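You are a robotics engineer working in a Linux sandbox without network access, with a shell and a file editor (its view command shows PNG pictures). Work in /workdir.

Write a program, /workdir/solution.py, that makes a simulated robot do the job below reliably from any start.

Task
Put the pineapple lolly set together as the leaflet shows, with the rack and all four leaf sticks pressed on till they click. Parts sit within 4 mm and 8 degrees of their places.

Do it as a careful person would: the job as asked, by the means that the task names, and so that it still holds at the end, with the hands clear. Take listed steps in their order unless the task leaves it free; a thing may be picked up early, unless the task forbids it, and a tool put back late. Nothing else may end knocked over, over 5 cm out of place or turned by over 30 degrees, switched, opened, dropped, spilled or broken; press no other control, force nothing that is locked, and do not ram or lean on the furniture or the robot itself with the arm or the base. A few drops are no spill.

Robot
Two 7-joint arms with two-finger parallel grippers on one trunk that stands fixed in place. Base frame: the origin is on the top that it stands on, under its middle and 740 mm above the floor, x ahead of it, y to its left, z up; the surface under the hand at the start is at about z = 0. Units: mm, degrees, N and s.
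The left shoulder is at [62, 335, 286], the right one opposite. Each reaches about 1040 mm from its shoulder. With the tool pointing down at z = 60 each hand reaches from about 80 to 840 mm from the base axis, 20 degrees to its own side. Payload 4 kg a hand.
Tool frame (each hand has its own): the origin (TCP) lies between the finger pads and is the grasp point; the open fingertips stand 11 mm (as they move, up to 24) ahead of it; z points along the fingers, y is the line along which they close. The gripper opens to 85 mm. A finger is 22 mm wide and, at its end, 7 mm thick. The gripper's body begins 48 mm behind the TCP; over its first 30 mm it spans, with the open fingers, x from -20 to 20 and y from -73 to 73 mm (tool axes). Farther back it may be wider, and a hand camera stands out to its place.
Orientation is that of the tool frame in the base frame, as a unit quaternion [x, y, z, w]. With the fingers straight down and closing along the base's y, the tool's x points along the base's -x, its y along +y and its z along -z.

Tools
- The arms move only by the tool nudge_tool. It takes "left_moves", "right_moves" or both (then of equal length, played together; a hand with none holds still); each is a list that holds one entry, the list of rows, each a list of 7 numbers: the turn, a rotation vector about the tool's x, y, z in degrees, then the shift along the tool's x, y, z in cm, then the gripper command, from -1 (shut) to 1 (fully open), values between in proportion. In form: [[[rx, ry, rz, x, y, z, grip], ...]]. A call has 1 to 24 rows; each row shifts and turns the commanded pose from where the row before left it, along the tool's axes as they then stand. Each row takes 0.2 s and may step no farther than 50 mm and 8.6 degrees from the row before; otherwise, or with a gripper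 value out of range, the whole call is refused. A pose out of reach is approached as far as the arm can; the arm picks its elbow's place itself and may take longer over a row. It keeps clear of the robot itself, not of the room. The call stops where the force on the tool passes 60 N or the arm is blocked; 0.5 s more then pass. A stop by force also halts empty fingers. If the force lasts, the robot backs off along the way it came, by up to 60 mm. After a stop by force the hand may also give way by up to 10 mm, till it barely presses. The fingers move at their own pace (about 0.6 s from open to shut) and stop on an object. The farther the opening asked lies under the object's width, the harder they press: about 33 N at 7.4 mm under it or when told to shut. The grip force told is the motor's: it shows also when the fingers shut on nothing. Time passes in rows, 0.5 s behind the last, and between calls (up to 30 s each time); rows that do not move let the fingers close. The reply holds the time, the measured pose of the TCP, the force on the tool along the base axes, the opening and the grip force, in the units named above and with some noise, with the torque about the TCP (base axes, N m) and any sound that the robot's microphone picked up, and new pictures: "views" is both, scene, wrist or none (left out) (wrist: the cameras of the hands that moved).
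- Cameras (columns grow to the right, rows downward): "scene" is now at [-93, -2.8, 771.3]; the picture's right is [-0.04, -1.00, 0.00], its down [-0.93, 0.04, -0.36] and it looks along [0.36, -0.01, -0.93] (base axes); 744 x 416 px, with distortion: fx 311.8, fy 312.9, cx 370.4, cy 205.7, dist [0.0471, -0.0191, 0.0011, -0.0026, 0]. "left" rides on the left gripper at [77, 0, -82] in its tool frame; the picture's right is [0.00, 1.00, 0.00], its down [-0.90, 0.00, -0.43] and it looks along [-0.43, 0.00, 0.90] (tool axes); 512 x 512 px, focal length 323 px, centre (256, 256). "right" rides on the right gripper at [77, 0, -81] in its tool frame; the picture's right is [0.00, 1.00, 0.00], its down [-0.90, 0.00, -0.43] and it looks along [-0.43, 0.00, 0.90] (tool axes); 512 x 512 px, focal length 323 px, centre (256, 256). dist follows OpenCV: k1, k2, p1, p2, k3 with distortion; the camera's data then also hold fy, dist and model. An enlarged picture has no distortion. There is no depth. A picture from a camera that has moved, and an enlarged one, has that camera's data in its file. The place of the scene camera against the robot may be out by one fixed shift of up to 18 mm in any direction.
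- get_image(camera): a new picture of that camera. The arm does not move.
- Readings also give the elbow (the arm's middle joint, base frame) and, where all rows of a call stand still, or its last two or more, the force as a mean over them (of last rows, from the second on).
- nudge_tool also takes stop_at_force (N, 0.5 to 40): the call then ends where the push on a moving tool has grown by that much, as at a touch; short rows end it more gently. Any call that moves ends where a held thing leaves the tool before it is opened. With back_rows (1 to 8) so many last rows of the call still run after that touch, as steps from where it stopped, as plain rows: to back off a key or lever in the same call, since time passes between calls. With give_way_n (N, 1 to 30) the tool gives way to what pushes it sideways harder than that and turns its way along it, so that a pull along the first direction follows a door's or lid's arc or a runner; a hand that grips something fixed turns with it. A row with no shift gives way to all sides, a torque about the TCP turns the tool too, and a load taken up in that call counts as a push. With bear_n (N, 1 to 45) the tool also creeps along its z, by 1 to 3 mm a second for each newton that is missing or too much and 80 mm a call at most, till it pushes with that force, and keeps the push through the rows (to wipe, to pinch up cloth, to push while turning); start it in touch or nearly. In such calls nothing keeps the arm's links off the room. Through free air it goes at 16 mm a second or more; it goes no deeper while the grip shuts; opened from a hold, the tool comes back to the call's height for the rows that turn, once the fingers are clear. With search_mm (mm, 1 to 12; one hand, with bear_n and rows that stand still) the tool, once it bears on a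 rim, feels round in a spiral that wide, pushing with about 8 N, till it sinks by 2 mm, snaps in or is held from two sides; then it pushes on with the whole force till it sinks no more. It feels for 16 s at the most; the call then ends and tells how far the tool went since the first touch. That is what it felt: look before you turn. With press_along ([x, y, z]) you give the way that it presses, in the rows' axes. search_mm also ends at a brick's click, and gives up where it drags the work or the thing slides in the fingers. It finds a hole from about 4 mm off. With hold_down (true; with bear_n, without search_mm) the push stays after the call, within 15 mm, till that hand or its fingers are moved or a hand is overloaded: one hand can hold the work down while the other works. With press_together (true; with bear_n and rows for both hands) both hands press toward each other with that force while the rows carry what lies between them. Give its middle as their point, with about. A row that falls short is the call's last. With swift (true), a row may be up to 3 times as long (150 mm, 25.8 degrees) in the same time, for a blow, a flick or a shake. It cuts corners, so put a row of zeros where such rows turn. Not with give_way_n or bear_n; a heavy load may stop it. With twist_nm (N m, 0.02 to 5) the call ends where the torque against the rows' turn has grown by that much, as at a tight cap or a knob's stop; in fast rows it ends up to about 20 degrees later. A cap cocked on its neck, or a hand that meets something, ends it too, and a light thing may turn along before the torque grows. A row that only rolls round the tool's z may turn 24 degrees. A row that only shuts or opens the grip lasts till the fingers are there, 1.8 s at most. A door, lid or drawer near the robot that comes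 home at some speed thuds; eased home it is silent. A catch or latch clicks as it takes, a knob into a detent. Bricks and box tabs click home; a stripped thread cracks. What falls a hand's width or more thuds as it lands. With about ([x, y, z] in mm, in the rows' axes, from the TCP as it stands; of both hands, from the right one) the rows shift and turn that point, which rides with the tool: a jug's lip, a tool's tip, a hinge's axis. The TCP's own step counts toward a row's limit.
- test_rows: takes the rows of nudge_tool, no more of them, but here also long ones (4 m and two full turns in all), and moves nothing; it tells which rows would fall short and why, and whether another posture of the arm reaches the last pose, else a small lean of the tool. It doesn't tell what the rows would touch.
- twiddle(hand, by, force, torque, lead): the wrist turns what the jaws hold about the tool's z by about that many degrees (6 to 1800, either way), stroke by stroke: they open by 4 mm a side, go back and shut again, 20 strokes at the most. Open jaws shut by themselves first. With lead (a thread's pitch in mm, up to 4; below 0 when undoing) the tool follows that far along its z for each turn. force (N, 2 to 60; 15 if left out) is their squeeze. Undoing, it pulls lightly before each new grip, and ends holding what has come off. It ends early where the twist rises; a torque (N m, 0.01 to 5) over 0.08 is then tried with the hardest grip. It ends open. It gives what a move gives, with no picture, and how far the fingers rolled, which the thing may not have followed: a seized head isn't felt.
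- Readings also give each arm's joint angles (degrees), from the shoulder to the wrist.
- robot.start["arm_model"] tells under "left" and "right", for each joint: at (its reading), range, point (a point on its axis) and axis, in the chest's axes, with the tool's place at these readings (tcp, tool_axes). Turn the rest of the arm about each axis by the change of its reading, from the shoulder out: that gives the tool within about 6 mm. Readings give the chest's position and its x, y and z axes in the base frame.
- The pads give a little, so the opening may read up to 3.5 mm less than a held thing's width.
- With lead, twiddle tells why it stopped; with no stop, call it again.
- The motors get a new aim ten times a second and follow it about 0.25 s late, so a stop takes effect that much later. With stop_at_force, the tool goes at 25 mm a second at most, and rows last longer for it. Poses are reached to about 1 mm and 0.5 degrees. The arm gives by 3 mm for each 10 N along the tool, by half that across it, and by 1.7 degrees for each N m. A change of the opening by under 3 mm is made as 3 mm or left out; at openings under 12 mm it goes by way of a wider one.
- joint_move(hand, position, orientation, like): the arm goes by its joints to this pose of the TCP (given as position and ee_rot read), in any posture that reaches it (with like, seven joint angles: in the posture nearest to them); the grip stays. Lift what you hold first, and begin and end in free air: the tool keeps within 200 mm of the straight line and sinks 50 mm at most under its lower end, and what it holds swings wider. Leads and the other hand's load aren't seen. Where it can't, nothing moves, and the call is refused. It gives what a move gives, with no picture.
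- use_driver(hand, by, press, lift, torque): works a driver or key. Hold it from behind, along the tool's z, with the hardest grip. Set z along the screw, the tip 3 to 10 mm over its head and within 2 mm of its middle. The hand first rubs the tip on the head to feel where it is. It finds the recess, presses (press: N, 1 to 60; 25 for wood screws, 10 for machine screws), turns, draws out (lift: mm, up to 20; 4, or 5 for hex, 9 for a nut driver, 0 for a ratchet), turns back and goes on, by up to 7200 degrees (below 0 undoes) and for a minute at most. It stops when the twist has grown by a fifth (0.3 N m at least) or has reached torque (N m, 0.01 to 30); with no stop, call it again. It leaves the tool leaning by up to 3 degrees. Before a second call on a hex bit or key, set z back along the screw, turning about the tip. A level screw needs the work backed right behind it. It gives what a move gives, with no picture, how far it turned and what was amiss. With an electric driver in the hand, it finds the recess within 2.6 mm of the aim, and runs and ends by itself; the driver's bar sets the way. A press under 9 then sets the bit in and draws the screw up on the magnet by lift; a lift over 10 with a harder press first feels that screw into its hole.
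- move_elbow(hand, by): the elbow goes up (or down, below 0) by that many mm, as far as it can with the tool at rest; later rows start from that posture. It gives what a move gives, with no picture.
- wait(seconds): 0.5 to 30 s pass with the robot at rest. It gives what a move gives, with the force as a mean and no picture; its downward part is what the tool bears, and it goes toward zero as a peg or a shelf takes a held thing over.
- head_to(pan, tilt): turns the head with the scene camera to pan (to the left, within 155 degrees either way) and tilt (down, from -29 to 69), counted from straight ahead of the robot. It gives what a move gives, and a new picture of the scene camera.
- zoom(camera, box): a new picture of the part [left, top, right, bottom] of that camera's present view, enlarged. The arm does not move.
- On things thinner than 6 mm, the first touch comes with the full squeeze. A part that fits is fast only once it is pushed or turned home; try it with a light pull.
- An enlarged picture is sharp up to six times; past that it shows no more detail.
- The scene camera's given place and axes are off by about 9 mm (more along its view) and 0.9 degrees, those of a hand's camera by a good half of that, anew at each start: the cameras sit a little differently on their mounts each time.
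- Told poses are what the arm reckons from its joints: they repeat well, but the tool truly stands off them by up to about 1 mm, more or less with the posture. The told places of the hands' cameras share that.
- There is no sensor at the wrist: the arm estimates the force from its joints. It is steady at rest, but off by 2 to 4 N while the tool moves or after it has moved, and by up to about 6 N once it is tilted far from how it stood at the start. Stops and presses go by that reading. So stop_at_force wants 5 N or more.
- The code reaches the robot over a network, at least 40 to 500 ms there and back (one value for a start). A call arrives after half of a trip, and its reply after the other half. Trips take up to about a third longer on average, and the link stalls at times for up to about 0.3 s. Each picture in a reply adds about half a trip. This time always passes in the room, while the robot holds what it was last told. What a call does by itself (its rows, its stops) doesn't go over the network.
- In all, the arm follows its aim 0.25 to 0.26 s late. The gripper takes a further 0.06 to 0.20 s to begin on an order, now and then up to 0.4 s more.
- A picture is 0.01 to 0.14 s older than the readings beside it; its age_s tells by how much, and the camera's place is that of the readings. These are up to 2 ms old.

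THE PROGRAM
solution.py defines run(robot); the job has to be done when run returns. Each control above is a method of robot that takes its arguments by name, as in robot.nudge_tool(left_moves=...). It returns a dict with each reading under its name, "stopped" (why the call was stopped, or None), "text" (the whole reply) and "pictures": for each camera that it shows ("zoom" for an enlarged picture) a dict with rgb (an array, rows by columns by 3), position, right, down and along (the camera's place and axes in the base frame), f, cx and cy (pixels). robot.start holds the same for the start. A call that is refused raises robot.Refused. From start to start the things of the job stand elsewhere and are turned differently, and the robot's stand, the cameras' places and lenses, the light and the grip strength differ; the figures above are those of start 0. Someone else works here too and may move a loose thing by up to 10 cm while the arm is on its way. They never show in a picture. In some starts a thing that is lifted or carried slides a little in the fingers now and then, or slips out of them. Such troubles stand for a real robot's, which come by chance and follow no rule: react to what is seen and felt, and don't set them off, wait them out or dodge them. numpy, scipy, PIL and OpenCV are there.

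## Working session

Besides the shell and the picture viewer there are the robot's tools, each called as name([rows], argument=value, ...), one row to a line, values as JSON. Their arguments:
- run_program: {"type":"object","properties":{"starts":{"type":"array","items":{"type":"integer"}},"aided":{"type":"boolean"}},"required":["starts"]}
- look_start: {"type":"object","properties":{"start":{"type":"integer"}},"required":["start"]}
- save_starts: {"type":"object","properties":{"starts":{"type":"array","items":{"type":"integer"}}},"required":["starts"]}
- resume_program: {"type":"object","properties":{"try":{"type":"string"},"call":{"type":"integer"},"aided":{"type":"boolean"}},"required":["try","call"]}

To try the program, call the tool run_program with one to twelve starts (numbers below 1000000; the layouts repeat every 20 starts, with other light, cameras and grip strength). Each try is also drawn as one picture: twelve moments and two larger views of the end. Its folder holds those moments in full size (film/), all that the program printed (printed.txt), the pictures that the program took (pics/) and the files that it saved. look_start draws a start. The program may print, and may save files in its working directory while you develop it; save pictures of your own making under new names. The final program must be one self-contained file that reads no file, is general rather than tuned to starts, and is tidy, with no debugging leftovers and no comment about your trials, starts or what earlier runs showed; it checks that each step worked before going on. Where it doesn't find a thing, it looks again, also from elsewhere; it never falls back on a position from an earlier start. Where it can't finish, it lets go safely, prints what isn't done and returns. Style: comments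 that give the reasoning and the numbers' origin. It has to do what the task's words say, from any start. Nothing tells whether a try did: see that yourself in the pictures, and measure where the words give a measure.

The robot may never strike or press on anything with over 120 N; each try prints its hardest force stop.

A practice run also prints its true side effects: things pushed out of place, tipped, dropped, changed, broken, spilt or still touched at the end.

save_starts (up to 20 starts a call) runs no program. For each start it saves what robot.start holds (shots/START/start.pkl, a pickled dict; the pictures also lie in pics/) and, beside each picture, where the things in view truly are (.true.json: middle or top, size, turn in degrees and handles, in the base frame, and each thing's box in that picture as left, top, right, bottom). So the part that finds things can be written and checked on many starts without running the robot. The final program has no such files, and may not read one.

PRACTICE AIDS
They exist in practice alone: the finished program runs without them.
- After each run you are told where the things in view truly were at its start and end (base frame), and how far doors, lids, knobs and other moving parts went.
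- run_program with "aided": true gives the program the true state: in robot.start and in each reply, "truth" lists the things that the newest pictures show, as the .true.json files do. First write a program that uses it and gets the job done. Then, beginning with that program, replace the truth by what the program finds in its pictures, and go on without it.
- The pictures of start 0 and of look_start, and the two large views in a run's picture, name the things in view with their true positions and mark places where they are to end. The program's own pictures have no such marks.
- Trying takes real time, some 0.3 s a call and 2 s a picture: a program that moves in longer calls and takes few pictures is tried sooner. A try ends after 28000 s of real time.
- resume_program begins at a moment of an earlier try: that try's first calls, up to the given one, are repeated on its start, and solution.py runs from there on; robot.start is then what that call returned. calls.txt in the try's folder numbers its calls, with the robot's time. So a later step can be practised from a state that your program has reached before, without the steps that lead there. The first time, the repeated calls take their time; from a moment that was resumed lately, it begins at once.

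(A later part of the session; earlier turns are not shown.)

run_program(starts=[112,113,114,115,116,117,118,119,124,123,121,126])

```text
start 112: the program ran to its end; ended at 363 s after 206 calls; force stops 0; side effects: none; picture: runs/033_start112/film.png
truly, at the start (base frame, mm): lolly stand middle [282.0, -18.0, 35.0], turned 111.0 degrees; lolly mould middle [183.0, 250.0, 40.0], turned -90.0 degrees; lolly mould middle [183.0, 160.0, 40.0], turned -90.0 degrees; lolly mould middle [183.0, -190.0, 40.0], turned -90.0 degrees; lolly mould middle [183.0, -280.0, 40.0], turned -90.0 degrees; lolly rack middle [315.0, 205.0, 16.0], turned -75.0 degrees; leaf stick middle [363.0, -175.0, 56.0], turned -90.0 degrees; leaf stick middle [363.0, -295.0, 56.0], turned -90.0 degrees; leaf stick middle [285.0, -175.0, 56.0], turned -90.0 degrees; leaf stick middle [285.0, -295.0, 56.0], turned -90.0 degrees; leaflet middle [533.0, 65.0, 133.0], turned -87.0 degrees; baking tray middle [273.0, 205.0, 6.0], turned -90.0 degrees; baking tray middle [273.0, -235.0, 29.0], turned -90.0 degrees
truly, at the end (base frame, mm): lolly stand middle [282.0, -18.0, 35.0], turned 112.0 degrees; lolly mould middle [301.0, 25.0, 45.0], turned -62.0 degrees; lolly mould middle [241.0, -1.0, 45.0], turned -96.0 degrees; lolly mould middle [324.0, -36.0, 45.0], turned -90.0 degrees; lolly mould middle [265.0, -61.0, 45.0], turned -61.0 degrees; lolly rack middle [282.0, -18.0, 56.0], turned -68.0 degrees; leaf stick middle [241.0, -1.0, 73.0], turned -56.0 degrees; leaf stick middle [265.0, -61.0, 73.0], turned -42.0 degrees; leaf stick middle [301.0, 25.0, 73.0], turned -55.0 degrees; leaf stick middle [324.0, -36.0, 73.0], turned -7.0 degrees; baking tray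 middle [273.0, -235.0, 29.0], turned -90.0 degrees; baking tray middle [273.0, 205.0, 6.0], turned -90.0 degrees; leaflet middle [533.0, 65.0, 133.0], turned -87.0 degrees

start 113: the program ran to its end; ended at 382 s after 208 calls; force stops 0; side effects: none; picture: runs/033_start113/film.png
truly, at the start (base frame, mm): lolly stand middle [301.0, -42.0, 35.0], turned -102.0 degrees; lolly mould middle [181.0, 238.0, 40.0], turned -89.0 degrees; lolly mould middle [182.0, 148.0, 40.0], turned -89.0 degrees; lolly mould middle [177.0, -217.0, 40.0], turned -91.0 degrees; lolly mould middle [175.0, -307.0, 40.0], turned -91.0 degrees; lolly rack middle [314.0, 194.0, 16.0], turned -74.0 degrees; leaf stick middle [357.0, -205.0, 56.0], turned -91.0 degrees; leaf stick middle [355.0, -325.0, 56.0], turned -91.0 degrees; leaf stick middle [279.0, -204.0, 56.0], turned -91.0 degrees; leaf stick middle [277.0, -323.0, 56.0], turned -91.0 degrees; leaflet middle [523.0, -15.0, 133.0], turned -90.0 degrees; baking tray middle [272.0, 194.0, 6.0], turned -89.0 degrees; baking tray middle [266.0, -263.0, 29.0], turned -91.0 degrees
truly, at the end (base frame, mm): lolly stand middle [300.0, -41.0, 35.0], turned -102.0 degrees; lolly mould middle [276.0, -2.0, 45.0], turned -108.0 degrees; lolly mould middle [339.0, -16.0, 45.0], turned -82.0 degrees; lolly mould middle [262.0, -67.0, 45.0], turned -82.0 degrees; lolly mould middle [325.0, -81.0, 45.0], turned -105.0 degrees; lolly rack middle [300.0, -41.0, 56.0], turned -102.0 degrees; leaf stick middle [339.0, -16.0, 73.0], turned -67.0 degrees; leaf stick middle [325.0, -81.0, 73.0], turned -46.0 degrees; leaf stick middle [276.0, -2.0, 73.0], turned -34.0 degrees; leaf stick middle [262.0, -67.0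, 73.0], turned 5.0 degrees; baking tray middle [267.0, -263.0, 29.0], turned -91.0 degrees; baking tray middle [272.0, 194.0, 6.0], turned -89.0 degrees

start 114: the program ran to its end; ended at 403 s after 212 calls; force stops 0; side effects: none; picture: runs/033_start114/film.png
truly, at the start (base frame, mm): lolly stand middle [203.0, 37.0, 35.0], turned 12.0 degrees; lolly mould middle [175.0, 296.0, 40.0], turned -88.0 degrees; lolly mould middle [178.0, 206.0, 40.0], turned -88.0 degrees; lolly mould middle [183.0, -140.0, 40.0], turned -90.0 degrees; lolly mould middle [183.0, -230.0, 40.0], turned -90.0 degrees; lolly rack middle [309.0, 254.0, 16.0], turned -73.0 degrees; leaf stick middle [363.0, -125.0, 56.0], turned -90.0 degrees; leaf stick middle [363.0, -245.0, 56.0], turned -90.0 degrees; leaf stick middle [285.0, -125.0, 56.0], turned -90.0 degrees; leaf stick middle [285.0, -245.0, 56.0], turned -90.0 degrees; leaflet middle [538.0, 28.0, 133.0], turned -92.0 degrees; baking tray middle [273.0, -185.0, 29.0], turned -90.0 degrees; baking tray middle [267.0, 253.0, 6.0], turned -88.0 degrees
truly, at the end (base frame, mm): lolly stand middle [202.0, 37.0, 35.0], turned 12.0 degrees; lolly mould middle [226.0, 76.0, 45.0], turned -67.0 degrees; lolly mould middle [162.0, 63.0, 45.0], turned -104.0 degrees; lolly mould middle [240.0, 13.0, 45.0], turned -102.0 degrees; lolly mould middle [177.0, -1.0, 45.0], turned -73.0 degrees; lolly rack middle [202.0, 37.0, 56.0], turned -78.0 degrees; leaf stick middle [226.0, 76.0, 73.0], turned -56.0 degrees; leaf stick middle [240.0, 13.0, 73.0], turned -44.0 degrees; leaf stick middle [162.0, 63.0, 73.0], turned -117.0 degrees; leaf stick middle [177.0, -1.0, 73.0], turned -4.0 degrees; baking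 tray middle [273.0, -185.0, 29.0], turned -90.0 degrees; baking tray middle [267.0, 253.0, 6.0], turned -88.0 degrees; leaflet middle [538.0, 28.0, 133.0], turned -92.0 degrees

start 115: the program ran to its end; ended at 414 s after 207 calls; force stops 0; side effects: none; picture: runs/033_start115/film.png
truly, at the start (base frame, mm): lolly stand middle [282.0, -21.0, 35.0], turned -71.0 degrees; lolly mould middle [183.0, 250.0, 40.0], turned -90.0 degrees; lolly mould middle [183.0, 160.0, 40.0], turned -90.0 degrees; lolly mould middle [179.0, -206.0, 40.0], turned -88.0 degrees; lolly mould middle [181.0, -296.0, 40.0], turned -88.0 degrees; lolly rack middle [315.0, 205.0, 16.0], turned -75.0 degrees; leaf stick middle [358.0, -186.0, 56.0], turned -88.0 degrees; leaf stick middle [362.0, -306.0, 56.0], turned -88.0 degrees; leaf stick middle [280.0, -188.0, 56.0], turned -88.0 degrees; leaf stick middle [284.0, -308.0, 56.0], turned -88.0 degrees; leaflet middle [534.0, -5.0, 133.0], turned -90.0 degrees; baking tray middle [273.0, 205.0, 6.0], turned -90.0 degrees; baking tray middle [270.0, -249.0, 29.0], turned -88.0 degrees
truly, at the end (base frame, mm): lolly stand middle [282.0, -20.0, 35.0], turned -72.0 degrees; lolly mould middle [305.0, 20.0, 45.0], turned -64.0 degrees; lolly mould middle [242.0, 2.0, 45.0], turned -95.0 degrees; lolly mould middle [322.0, -42.0, 45.0], turned -89.0 degrees; lolly mould middle [260.0, -59.0, 45.0], turned -13.0 degrees; lolly rack middle [282.0, -20.0, 56.0], turned -74.0 degrees; leaf stick middle [305.0, 20.0, 73.0], turned -63.0 degrees; leaf stick middle [322.0, -42.0, 73.0], turned -46.0 degrees; leaf stick middle [242.0, 2.0, 73.0], turned -30.0 degrees; leaf stick middle [260.0, -59.0, 73.0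], turned 3.0 degrees; baking tray middle [270.0, -249.0, 29.0], turned -88.0 degrees; baking tray middle [273.0, 205.0, 6.0], turned -90.0 degrees

start 116: the program ran to its end; ended at 351 s after 205 calls; force stops 0; side effects: none; picture: runs/033_start116/film.png
truly, at the start (base frame, mm): lolly stand middle [267.0, -18.0, 35.0], turned -93.0 degrees; lolly mould middle [175.0, 239.0, 40.0], turned -90.0 degrees; lolly mould middle [175.0, 149.0, 40.0], turned -90.0 degrees; lolly mould middle [183.0, -190.0, 40.0], turned -90.0 degrees; lolly mould middle [183.0, -280.0, 40.0], turned -90.0 degrees; lolly rack middle [307.0, 194.0, 16.0], turned -75.0 degrees; leaf stick middle [363.0, -175.0, 56.0], turned -90.0 degrees; leaf stick middle [363.0, -295.0, 56.0], turned -90.0 degrees; leaf stick middle [285.0, -175.0, 56.0], turned -90.0 degrees; leaf stick middle [285.0, -295.0, 56.0], turned -90.0 degrees; leaflet middle [528.0, -27.0, 133.0], turned -90.0 degrees; baking tray middle [273.0, -235.0, 29.0], turned -90.0 degrees; baking tray middle [265.0, 194.0, 6.0], turned -90.0 degrees
truly, at the end (base frame, mm): lolly stand middle [266.0, -18.0, 35.0], turned -92.0 degrees; lolly mould middle [235.0, 15.0, 45.0], turned -112.0 degrees; lolly mould middle [299.0, 13.0, 45.0], turned -70.0 degrees; lolly mould middle [231.0, -50.0, 45.0], turned -77.0 degrees; lolly mould middle [296.0, -52.0, 45.0], turned -97.0 degrees; lolly rack middle [266.0, -18.0, 56.0], turned -92.0 degrees; leaf stick middle [299.0, 13.0, 73.0], turned -64.0 degrees; leaf stick middle [296.0, -52.0, 73.0], turned -47.0 degrees; leaf stick middle [235.0, 15.0, 73.0], turned -47.0 degrees; leaf stick middle [231.0, -50.0, 73.0], turned -1.0 degrees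; baking tray middle [274.0, -234.0, 29.0], turned -90.0 degrees; baking tray middle [265.0, 194.0, 6.0], turned -90.0 degrees; leaflet middle [528.0, -27.0, 133.0], turned -90.0 degrees

start 117: the program ran to its end; ended at 422 s after 231 calls; force stops 0; side effects: none; picture: runs/033_start117/film.png
truly, at the start (base frame, mm): lolly stand middle [266.0, -9.0, 35.0], turned 168.0 degrees; lolly mould middle [183.0, 250.0, 40.0], turned -90.0 degrees; lolly mould middle [183.0, 160.0, 40.0], turned -90.0 degrees; lolly mould middle [183.0, -190.0, 40.0], turned -90.0 degrees; lolly mould middle [183.0, -280.0, 40.0], turned -90.0 degrees; lolly rack middle [315.0, 205.0, 16.0], turned -75.0 degrees; leaf stick middle [363.0, -175.0, 56.0], turned -90.0 degrees; leaf stick middle [363.0, -295.0, 56.0], turned -90.0 degrees; leaf stick middle [285.0, -175.0, 56.0], turned -90.0 degrees; leaf stick middle [285.0, -295.0, 56.0], turned -90.0 degrees; leaflet middle [530.0, 34.0, 133.0], turned -89.0 degrees; baking tray middle [273.0, -235.0, 29.0], turned -90.0 degrees
truly, at the end (base frame, mm): lolly stand middle [267.0, -10.0, 35.0], turned 167.0 degrees; lolly mould middle [242.0, 30.0, 45.0], turned -118.0 degrees; lolly mould middle [306.0, 15.0, 45.0], turned -87.0 degrees; lolly mould middle [229.0, -35.0, 45.0], turned -74.0 degrees; lolly mould middle [290.0, -49.0, 45.0], turned -94.0 degrees; lolly rack middle [267.0, -10.0, 56.0], turned -103.0 degrees; leaf stick middle [306.0, 15.0, 73.0], turned -63.0 degrees; leaf stick middle [290.0, -49.0, 73.0], turned -46.0 degrees; leaf stick middle [242.0, 30.0, 73.0], turned -48.0 degrees; leaf stick middle [229.0, -35.0, 73.0], turned 5.0 degrees; baking tray middle [273.0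, -236.0, 29.0], turned -90.0 degrees; baking tray middle [273.0, 205.0, 6.0], turned -90.0 degrees; leaflet middle [530.0, 34.0, 133.0], turned -89.0 degrees

start 118: the program ran to its end; ended at 338 s after 209 calls; force stops 0; side effects: none; picture: runs/033_start118/film.png
truly, at the start (base frame, mm): lolly stand middle [263.0, 2.0, 35.0], turned -176.0 degrees; lolly mould middle [174.0, 263.0, 40.0], turned -91.0 degrees; lolly mould middle [173.0, 173.0, 40.0], turned -91.0 degrees; lolly mould middle [177.0, -175.0, 40.0], turned -90.0 degrees; lolly mould middle [178.0, -265.0, 40.0], turned -90.0 degrees; lolly rack middle [306.0, 216.0, 16.0], turned -76.0 degrees; leaf stick middle [357.0, -158.0, 56.0], turned -90.0 degrees; leaf stick middle [358.0, -278.0, 56.0], turned -90.0 degrees; leaf stick middle [279.0, -159.0, 56.0], turned -90.0 degrees; leaf stick middle [280.0, -279.0, 56.0], turned -90.0 degrees; leaflet middle [521.0, -64.0, 133.0], turned -90.0 degrees; baking tray middle [267.0, -219.0, 29.0], turned -90.0 degrees; baking tray middle [264.0, 217.0, 6.0], turned -91.0 degrees
truly, at the end (base frame, mm): lolly stand middle [262.0, 2.0, 35.0], turned -176.0 degrees; lolly mould middle [292.0, 37.0, 45.0], turned -80.0 degrees; lolly mould middle [227.0, 31.0, 45.0], turned -94.0 degrees; lolly mould middle [297.0, -27.0, 45.0], turned -112.0 degrees; lolly mould middle [232.0, -34.0, 45.0], turned -43.0 degrees; lolly rack middle [262.0, 2.0, 56.0], turned -86.0 degrees; leaf stick middle [292.0, 37.0, 73.0], turned -62.0 degrees; leaf stick middle [297.0, -27.0, 73.0], turned -40.0 degrees; leaf stick middle [227.0, 31.0, 73.0], turned -48.0 degrees; leaf stick middle [232.0, -34.0, 73.0], turned 3.0 degrees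; baking tray middle [268.0, -219.0, 29.0], turned -89.0 degrees; baking tray middle [264.0, 217.0, 6.0], turned -91.0 degrees; leaflet middle [521.0, -64.0, 133.0], turned -90.0 degrees

start 119: the program ran to its end; ended at 343 s after 208 calls; force stops 0; side effects: none; picture: runs/033_start119/film.png
truly, at the start (base frame, mm): lolly stand middle [251.0, 84.0, 35.0], turned -82.0 degrees; lolly mould middle [183.0, 350.0, 40.0], turned -90.0 degrees; lolly mould middle [183.0, 260.0, 40.0], turned -90.0 degrees; lolly mould middle [183.0, -90.0, 40.0], turned -90.0 degrees; lolly mould middle [183.0, -180.0, 40.0], turned -90.0 degrees; lolly rack middle [315.0, 305.0, 16.0], turned -75.0 degrees; leaf stick middle [363.0, -75.0, 56.0], turned -90.0 degrees; leaf stick middle [363.0, -195.0, 56.0], turned -90.0 degrees; leaf stick middle [285.0, -75.0, 56.0], turned -90.0 degrees; leaf stick middle [285.0, -195.0, 56.0], turned -90.0 degrees; leaflet middle [537.0, 87.0, 133.0], turned -91.0 degrees; baking tray middle [273.0, -135.0, 29.0], turned -90.0 degrees; baking tray middle [273.0, 305.0, 6.0], turned -90.0 degrees
truly, at the end (base frame, mm): lolly stand middle [250.0, 84.0, 35.0], turned -82.0 degrees; lolly mould middle [279.0, 121.0, 45.0], turned -111.0 degrees; lolly mould middle [213.0, 112.0, 45.0], turned -115.0 degrees; lolly mould middle [287.0, 57.0, 45.0], turned -137.0 degrees; lolly mould middle [222.0, 48.0, 45.0], turned -59.0 degrees; lolly rack middle [250.0, 84.0, 56.0], turned -82.0 degrees; leaf stick middle [279.0, 121.0, 73.0], turned -66.0 degrees; leaf stick middle [287.0, 57.0, 73.0], turned -55.0 degrees; leaf stick middle [213.0, 112.0, 73.0], turned -69.0 degrees; leaf stick middle [222.0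, 48.0, 73.0], turned -25.0 degrees; baking tray middle [273.0, 305.0, 6.0], turned -90.0 degrees; baking tray middle [273.0, -135.0, 29.0], turned -90.0 degrees

start 124: the program ran to its end; ended at 376 s after 209 calls; force stops 0; side effects: none; picture: runs/033_start124/film.png
truly, at the start (base frame, mm): lolly stand middle [318.0, -23.0, 35.0], turned 73.0 degrees; lolly mould middle [183.0, 250.0, 40.0], turned -90.0 degrees; lolly mould middle [183.0, 160.0, 40.0], turned -90.0 degrees; lolly mould middle [174.0, -208.0, 40.0], turned -90.0 degrees; lolly mould middle [173.0, -298.0, 40.0], turned -90.0 degrees; lolly rack middle [315.0, 205.0, 16.0], turned -75.0 degrees; leaf stick middle [354.0, -194.0, 56.0], turned -90.0 degrees; leaf stick middle [353.0, -314.0, 56.0], turned -90.0 degrees; leaf stick middle [276.0, -193.0, 56.0], turned -90.0 degrees; leaf stick middle [275.0, -313.0, 56.0], turned -90.0 degrees; leaflet middle [539.0, -32.0, 133.0], turned -91.0 degrees; baking tray middle [264.0, -253.0, 29.0], turned -90.0 degrees; baking tray middle [273.0, 205.0, 6.0], turned -90.0 degrees
truly, at the end (base frame, mm): lolly stand middle [318.0, -23.0, 35.0], turned 73.0 degrees; lolly mould middle [297.0, 16.0, 45.0], turned -109.0 degrees; lolly mould middle [359.0, -1.0, 45.0], turned -82.0 degrees; lolly mould middle [278.0, -46.0, 45.0], turned -84.0 degrees; lolly mould middle [341.0, -64.0, 45.0], turned -108.0 degrees; lolly rack middle [318.0, -23.0, 56.0], turned -107.0 degrees; leaf stick middle [359.0, -1.0, 73.0], turned -72.0 degrees; leaf stick middle [341.0, -64.0, 73.0], turned -43.0 degrees; leaf stick middle [297.0, 16.0, 73.0], turned -34.0 degrees; leaf stick middle [278.0, -46.0, 73.0], turned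 2.0 degrees; baking tray middle [263.0, -254.0, 29.0], turned -91.0 degrees; baking tray middle [273.0, 205.0, 6.0], turned -90.0 degrees; leaflet middle [539.0, -32.0, 133.0], turned -91.0 degrees

start 123: the program ran to its end; ended at 432 s after 207 calls; force stops 0; side effects: none; picture: runs/033_start123/film.png
truly, at the start (base frame, mm): lolly stand middle [255.0, 165.0, 35.0], turned -90.0 degrees; lolly mould middle [178.0, 418.0, 40.0], turned -90.0 degrees; lolly mould middle [178.0, 328.0, 40.0], turned -90.0 degrees; lolly mould middle [183.0, -40.0, 40.0], turned -90.0 degrees; lolly mould middle [183.0, -130.0, 40.0], turned -90.0 degrees; lolly rack middle [310.0, 373.0, 16.0], turned -75.0 degrees; leaf stick middle [363.0, -25.0, 56.0], turned -90.0 degrees; leaf stick middle [363.0, -145.0, 56.0], turned -90.0 degrees; leaf stick middle [285.0, -25.0, 56.0], turned -90.0 degrees; leaf stick middle [285.0, -145.0, 56.0], turned -90.0 degrees; baking tray middle [273.0, -85.0, 29.0], turned -90.0 degrees; leaflet middle [529.0, 135.0, 133.0], turned -91.0 degrees; baking tray middle [268.0, 373.0, 6.0], turned -90.0 degrees
truly, at the end (base frame, mm): lolly stand middle [255.0, 168.0, 35.0], turned -91.0 degrees; lolly mould middle [224.0, 201.0, 45.0], turned -162.0 degrees; lolly mould middle [289.0, 200.0, 45.0], turned -102.0 degrees; lolly mould middle [223.0, 136.0, 45.0], turned -70.0 degrees; lolly mould middle [288.0, 136.0, 45.0], turned -148.0 degrees; lolly rack middle [255.0, 168.0, 56.0], turned -91.0 degrees; leaf stick middle [224.0, 201.0, 73.0], turned -62.0 degrees; leaf stick middle [223.0, 136.0, 73.0], turned -49.0 degrees; leaf stick middle [289.0, 200.0, 73.0], turned -82.0 degrees; leaf stick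 middle [288.0, 136.0, 73.0], turned -55.0 degrees; baking tray middle [268.0, 373.0, 6.0], turned -90.0 degrees; baking tray middle [273.0, -85.0, 29.0], turned -90.0 degrees

start 121: the program ran to its end; ended at 363 s after 206 calls; force stops 0; side effects: none; picture: runs/033_start121/film.png
truly, at the start (base frame, mm): lolly stand middle [288.0, -19.0, 35.0], turned -177.0 degrees; lolly mould middle [173.0, 255.0, 40.0], turned -88.0 degrees; lolly mould middle [177.0, 165.0, 40.0], turned -88.0 degrees; lolly mould middle [180.0, -180.0, 40.0], turned -89.0 degrees; lolly mould middle [182.0, -270.0, 40.0], turned -89.0 degrees; lolly rack middle [307.0, 215.0, 16.0], turned -73.0 degrees; leaf stick middle [360.0, -162.0, 56.0], turned -89.0 degrees; leaf stick middle [362.0, -282.0, 56.0], turned -89.0 degrees; leaf stick middle [282.0, -164.0, 56.0], turned -89.0 degrees; leaf stick middle [284.0, -283.0, 56.0], turned -89.0 degrees; leaflet middle [543.0, 4.0, 133.0], turned -91.0 degrees; baking tray middle [271.0, -224.0, 29.0], turned -89.0 degrees; baking tray middle [265.0, 213.0, 6.0], turned -88.0 degrees
truly, at the end (base frame, mm): lolly stand middle [287.0, -19.0, 35.0], turned -177.0 degrees; lolly mould middle [318.0, 15.0, 45.0], turned -75.0 degrees; lolly mould middle [253.0, 11.0, 45.0], turned -90.0 degrees; lolly mould middle [321.0, -51.0, 45.0], turned -109.0 degrees; lolly mould middle [256.0, -53.0, 45.0], turned -34.0 degrees; lolly rack middle [287.0, -19.0, 56.0], turned -87.0 degrees; leaf stick middle [318.0, 15.0, 73.0], turned -66.0 degrees; leaf stick middle [321.0, -51.0, 73.0], turned -51.0 degrees; leaf stick middle [253.0, 11.0, 73.0], turned -51.0 degrees; leaf stick middle [256.0, -53.0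, 73.0], turned -2.0 degrees; baking tray middle [270.0, -225.0, 29.0], turned -89.0 degrees; baking tray middle [265.0, 213.0, 6.0], turned -88.0 degrees

start 126: the program ran to its end; ended at 377 s after 210 calls; force stops 0; side effects: none; picture: runs/033_start126/film.png
truly, at the start (base frame, mm): lolly stand middle [195.0, 52.0, 35.0], turned 9.0 degrees; lolly mould middle [223.0, 318.0, 40.0], turned -86.0 degrees; lolly mould middle [229.0, 228.0, 40.0], turned -86.0 degrees; lolly mould middle [233.0, -140.0, 40.0], turned -90.0 degrees; lolly mould middle [233.0, -230.0, 40.0], turned -90.0 degrees; lolly rack middle [358.0, 282.0, 16.0], turned -71.0 degrees; leaf stick middle [413.0, -125.0, 56.0], turned -90.0 degrees; leaf stick middle [413.0, -245.0, 56.0], turned -90.0 degrees; leaf stick middle [335.0, -125.0, 56.0], turned -90.0 degrees; leaf stick middle [335.0, -245.0, 56.0], turned -90.0 degrees; leaflet middle [588.0, 63.0, 133.0], turned -89.0 degrees; baking tray middle [316.0, 279.0, 6.0], turned -86.0 degrees; baking tray middle [323.0, -185.0, 29.0], turned -90.0 degrees
truly, at the end (base frame, mm): lolly stand middle [194.0, 50.0, 35.0], turned 9.0 degrees; lolly mould middle [220.0, 89.0, 45.0], turned -92.0 degrees; lolly mould middle [157.0, 78.0, 45.0], turned -128.0 degrees; lolly mould middle [230.0, 23.0, 45.0], turned -118.0 degrees; lolly mould middle [166.0, 13.0, 45.0], turned -33.0 degrees; lolly rack middle [194.0, 50.0, 56.0], turned -81.0 degrees; leaf stick middle [220.0, 89.0, 73.0], turned -51.0 degrees; leaf stick middle [230.0, 23.0, 73.0], turned -40.0 degrees; leaf stick middle [157.0, 78.0, 73.0], turned -95.0 degrees; leaf stick middle [166.0, 13.0, 73.0], turned 7.0 degrees; baking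 tray middle [323.0, -185.0, 29.0], turned -90.0 degrees; baking tray middle [316.0, 279.0, 6.0], turned -86.0 degrees
```

```bash
cd /workdir && python3 - <<'E'
import numpy as np
D={112:((282,-18),-68,[(301,25),(241,-1),(324,-36),(265,-61)]),
113:((300,-41),-102,[(276,-2),(339,-16),(262,-67),(325,-81)]),
114:((202,37),-78,[(226,76),(162,63),(240,13),(177,-1)]),
115:((282,-20),-74,[(305,20),(242,2),(322,-42),(260,-59)]),
116:((266,-18),-92,[(235,15),(299,13),(231,-50),(296,-52)]),
117:((267,-10),-103,[(242,30),(306,15),(229,-35),(290,-49)]),
118:((262,2),-86,[(292,37),(227,31),(297,-27),(232,-34)]),
119:((250,84),-82,[(279,121),(213,112),(287,57),(222,48)]),
124:((318,-23),-107,[(297,16),(359,-1),(278,-46),(341,-64)]),
123:((255,168),-91,[(224,201),(289,200),(223,136),(288,136)]),
121:((287,-19),-87,[(318,15),(253,11),(321,-51),(256,-53)]),
126:((194,50),-81,[(220,89),(157,78),(230,23),(166,13)])}
for k,(c,y,P) in D.items():
    a=np.radians(y+45+90*np.arange(4)); H=np.array(c)+46*np.c_[np.cos(a),np.sin(a)]
    print(k,[round(float(np.linalg.norm(H-p,axis=1).min()),1) for p in P])
E
cat runs/033_*/printed.txt | wc -c; for r in runs/033_*; do echo $r $(grep -c head_to $r/calls.txt) $(grep -n head_to $r/calls.txt | cut -d: -f1 | tr '\n' ' '); done; cmp solution.py runs/033_start117/solution.py && echo same; sed -n 50,135p runs/033_start117/calls.txt | tr '\n' ';'
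```

```text
112 [1.2, 1.7, 0.3, 1.2]
113 [1.1, 0.4, 1.1, 1.4]
114 [1.1, 1.7, 1.2, 0.6]
115 [0.7, 0.4, 0.4, 1.3]
116 [0.7, 0.7, 1.5, 1.4]
117 [1.2, 0.6, 1.2, 1.4]
118 [0.3, 1.2, 1.2, 1.3]
119 [1.3, 0.4, 0.7, 0.8]
124 [1.7, 0.6, 1.5, 1.5]
123 [1.0, 0.9, 1.1, 1.5]
121 [0.3, 0.8, 1.2, 0.3]
126 [2.1, 1.0, 1.2, 1.0]
0
runs/033_start112 1 5
runs/033_start113 1 6
runs/033_start114 1 5
runs/033_start115 1 5
runs/033_start116 1 5
runs/033_start117 2 7 106
runs/033_start118 1 7
runs/033_start119 1 6
runs/033_start121 1 6
runs/033_start123 1 5
runs/033_start124 1 6
runs/033_start126 1 6
same
50 85.9 s get_image;51 90.0 s joint_move;52 90.3 s get_image;53 94.8 s joint_move;54 95.1 s get_image;55 103.1 s joint_move;56 103.4 s get_image;57 104.7 s nudge_tool;58 106.8 s joint_move;59 109.2 s joint_move;60 111.3 s joint_move;61 111.5 s get_image;62 113.2 s nudge_tool;63 115.8 s nudge_tool;64 116.1 s get_image;65 118.2 s nudge_tool;66 120.0 s nudge_tool;67 122.0 s nudge_tool;68 125.0 s nudge_tool;69 125.2 s get_image;70 127.1 s nudge_tool;71 129.1 s nudge_tool;72 129.3 s get_image;73 134.1 s nudge_tool;74 136.1 s nudge_tool;75 137.4 s nudge_tool;76 139.1 s nudge_tool;77 141.6 s joint_move;78 141.8 s get_image;79 143.5 s nudge_tool;80 146.0 s nudge_tool;81 146.3 s get_image;82 148.4 s nudge_tool;83 150.2 s nudge_tool;84 152.2 s nudge_tool;85 154.5 s nudge_tool;86 154.7 s get_image;87 156.1 s nudge_tool;88 158.0 s nudge_tool;89 158.2 s get_image;90 163.0 s nudge_tool;91 165.2 s nudge_tool;92 166.3 s nudge_tool;93 167.8 s nudge_tool;94 170.1 s joint_move;95 172.3 s joint_move;96 174.9 s joint_move;97 175.1 s get_image;98 176.8 s nudge_tool;99 179.4 s nudge_tool;100 179.6 s get_image;101 180.7 s nudge_tool;102 181.7 s nudge_tool;103 183.2 s nudge_tool;104 186.1 s joint_move;105 187.0 s joint_move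;106 188.2 s head_to;107 188.7 s zoom;108 190.3 s nudge_tool;109 193.0 s joint_move;110 195.5 s joint_move;111 195.9 s get_image;112 200.3 s joint_move;113 200.7 s get_image;114 205.0 s joint_move;115 205.3 s get_image;116 209.6 s joint_move;117 213.3 s joint_move;118 215.6 s joint_move;119 215.8 s get_image;120 217.8 s nudge_tool;121 220.3 s nudge_tool;122 220.6 s get_image;123 222.7 s nudge_tool;124 224.1 s nudge_tool;125 226.1 s nudge_tool;126 228.9 s nudge_tool;127 229.2 s get_image;128 230.9 s nudge_tool;129 232.9 s nudge_tool;130 233.1 s get_image;131 238.1 s nudge_tool;132 240.2 s nudge_tool;133 241.4 s nudge_tool;134 242.9 s nudge_tool;135 246.5 s joint_move;
```

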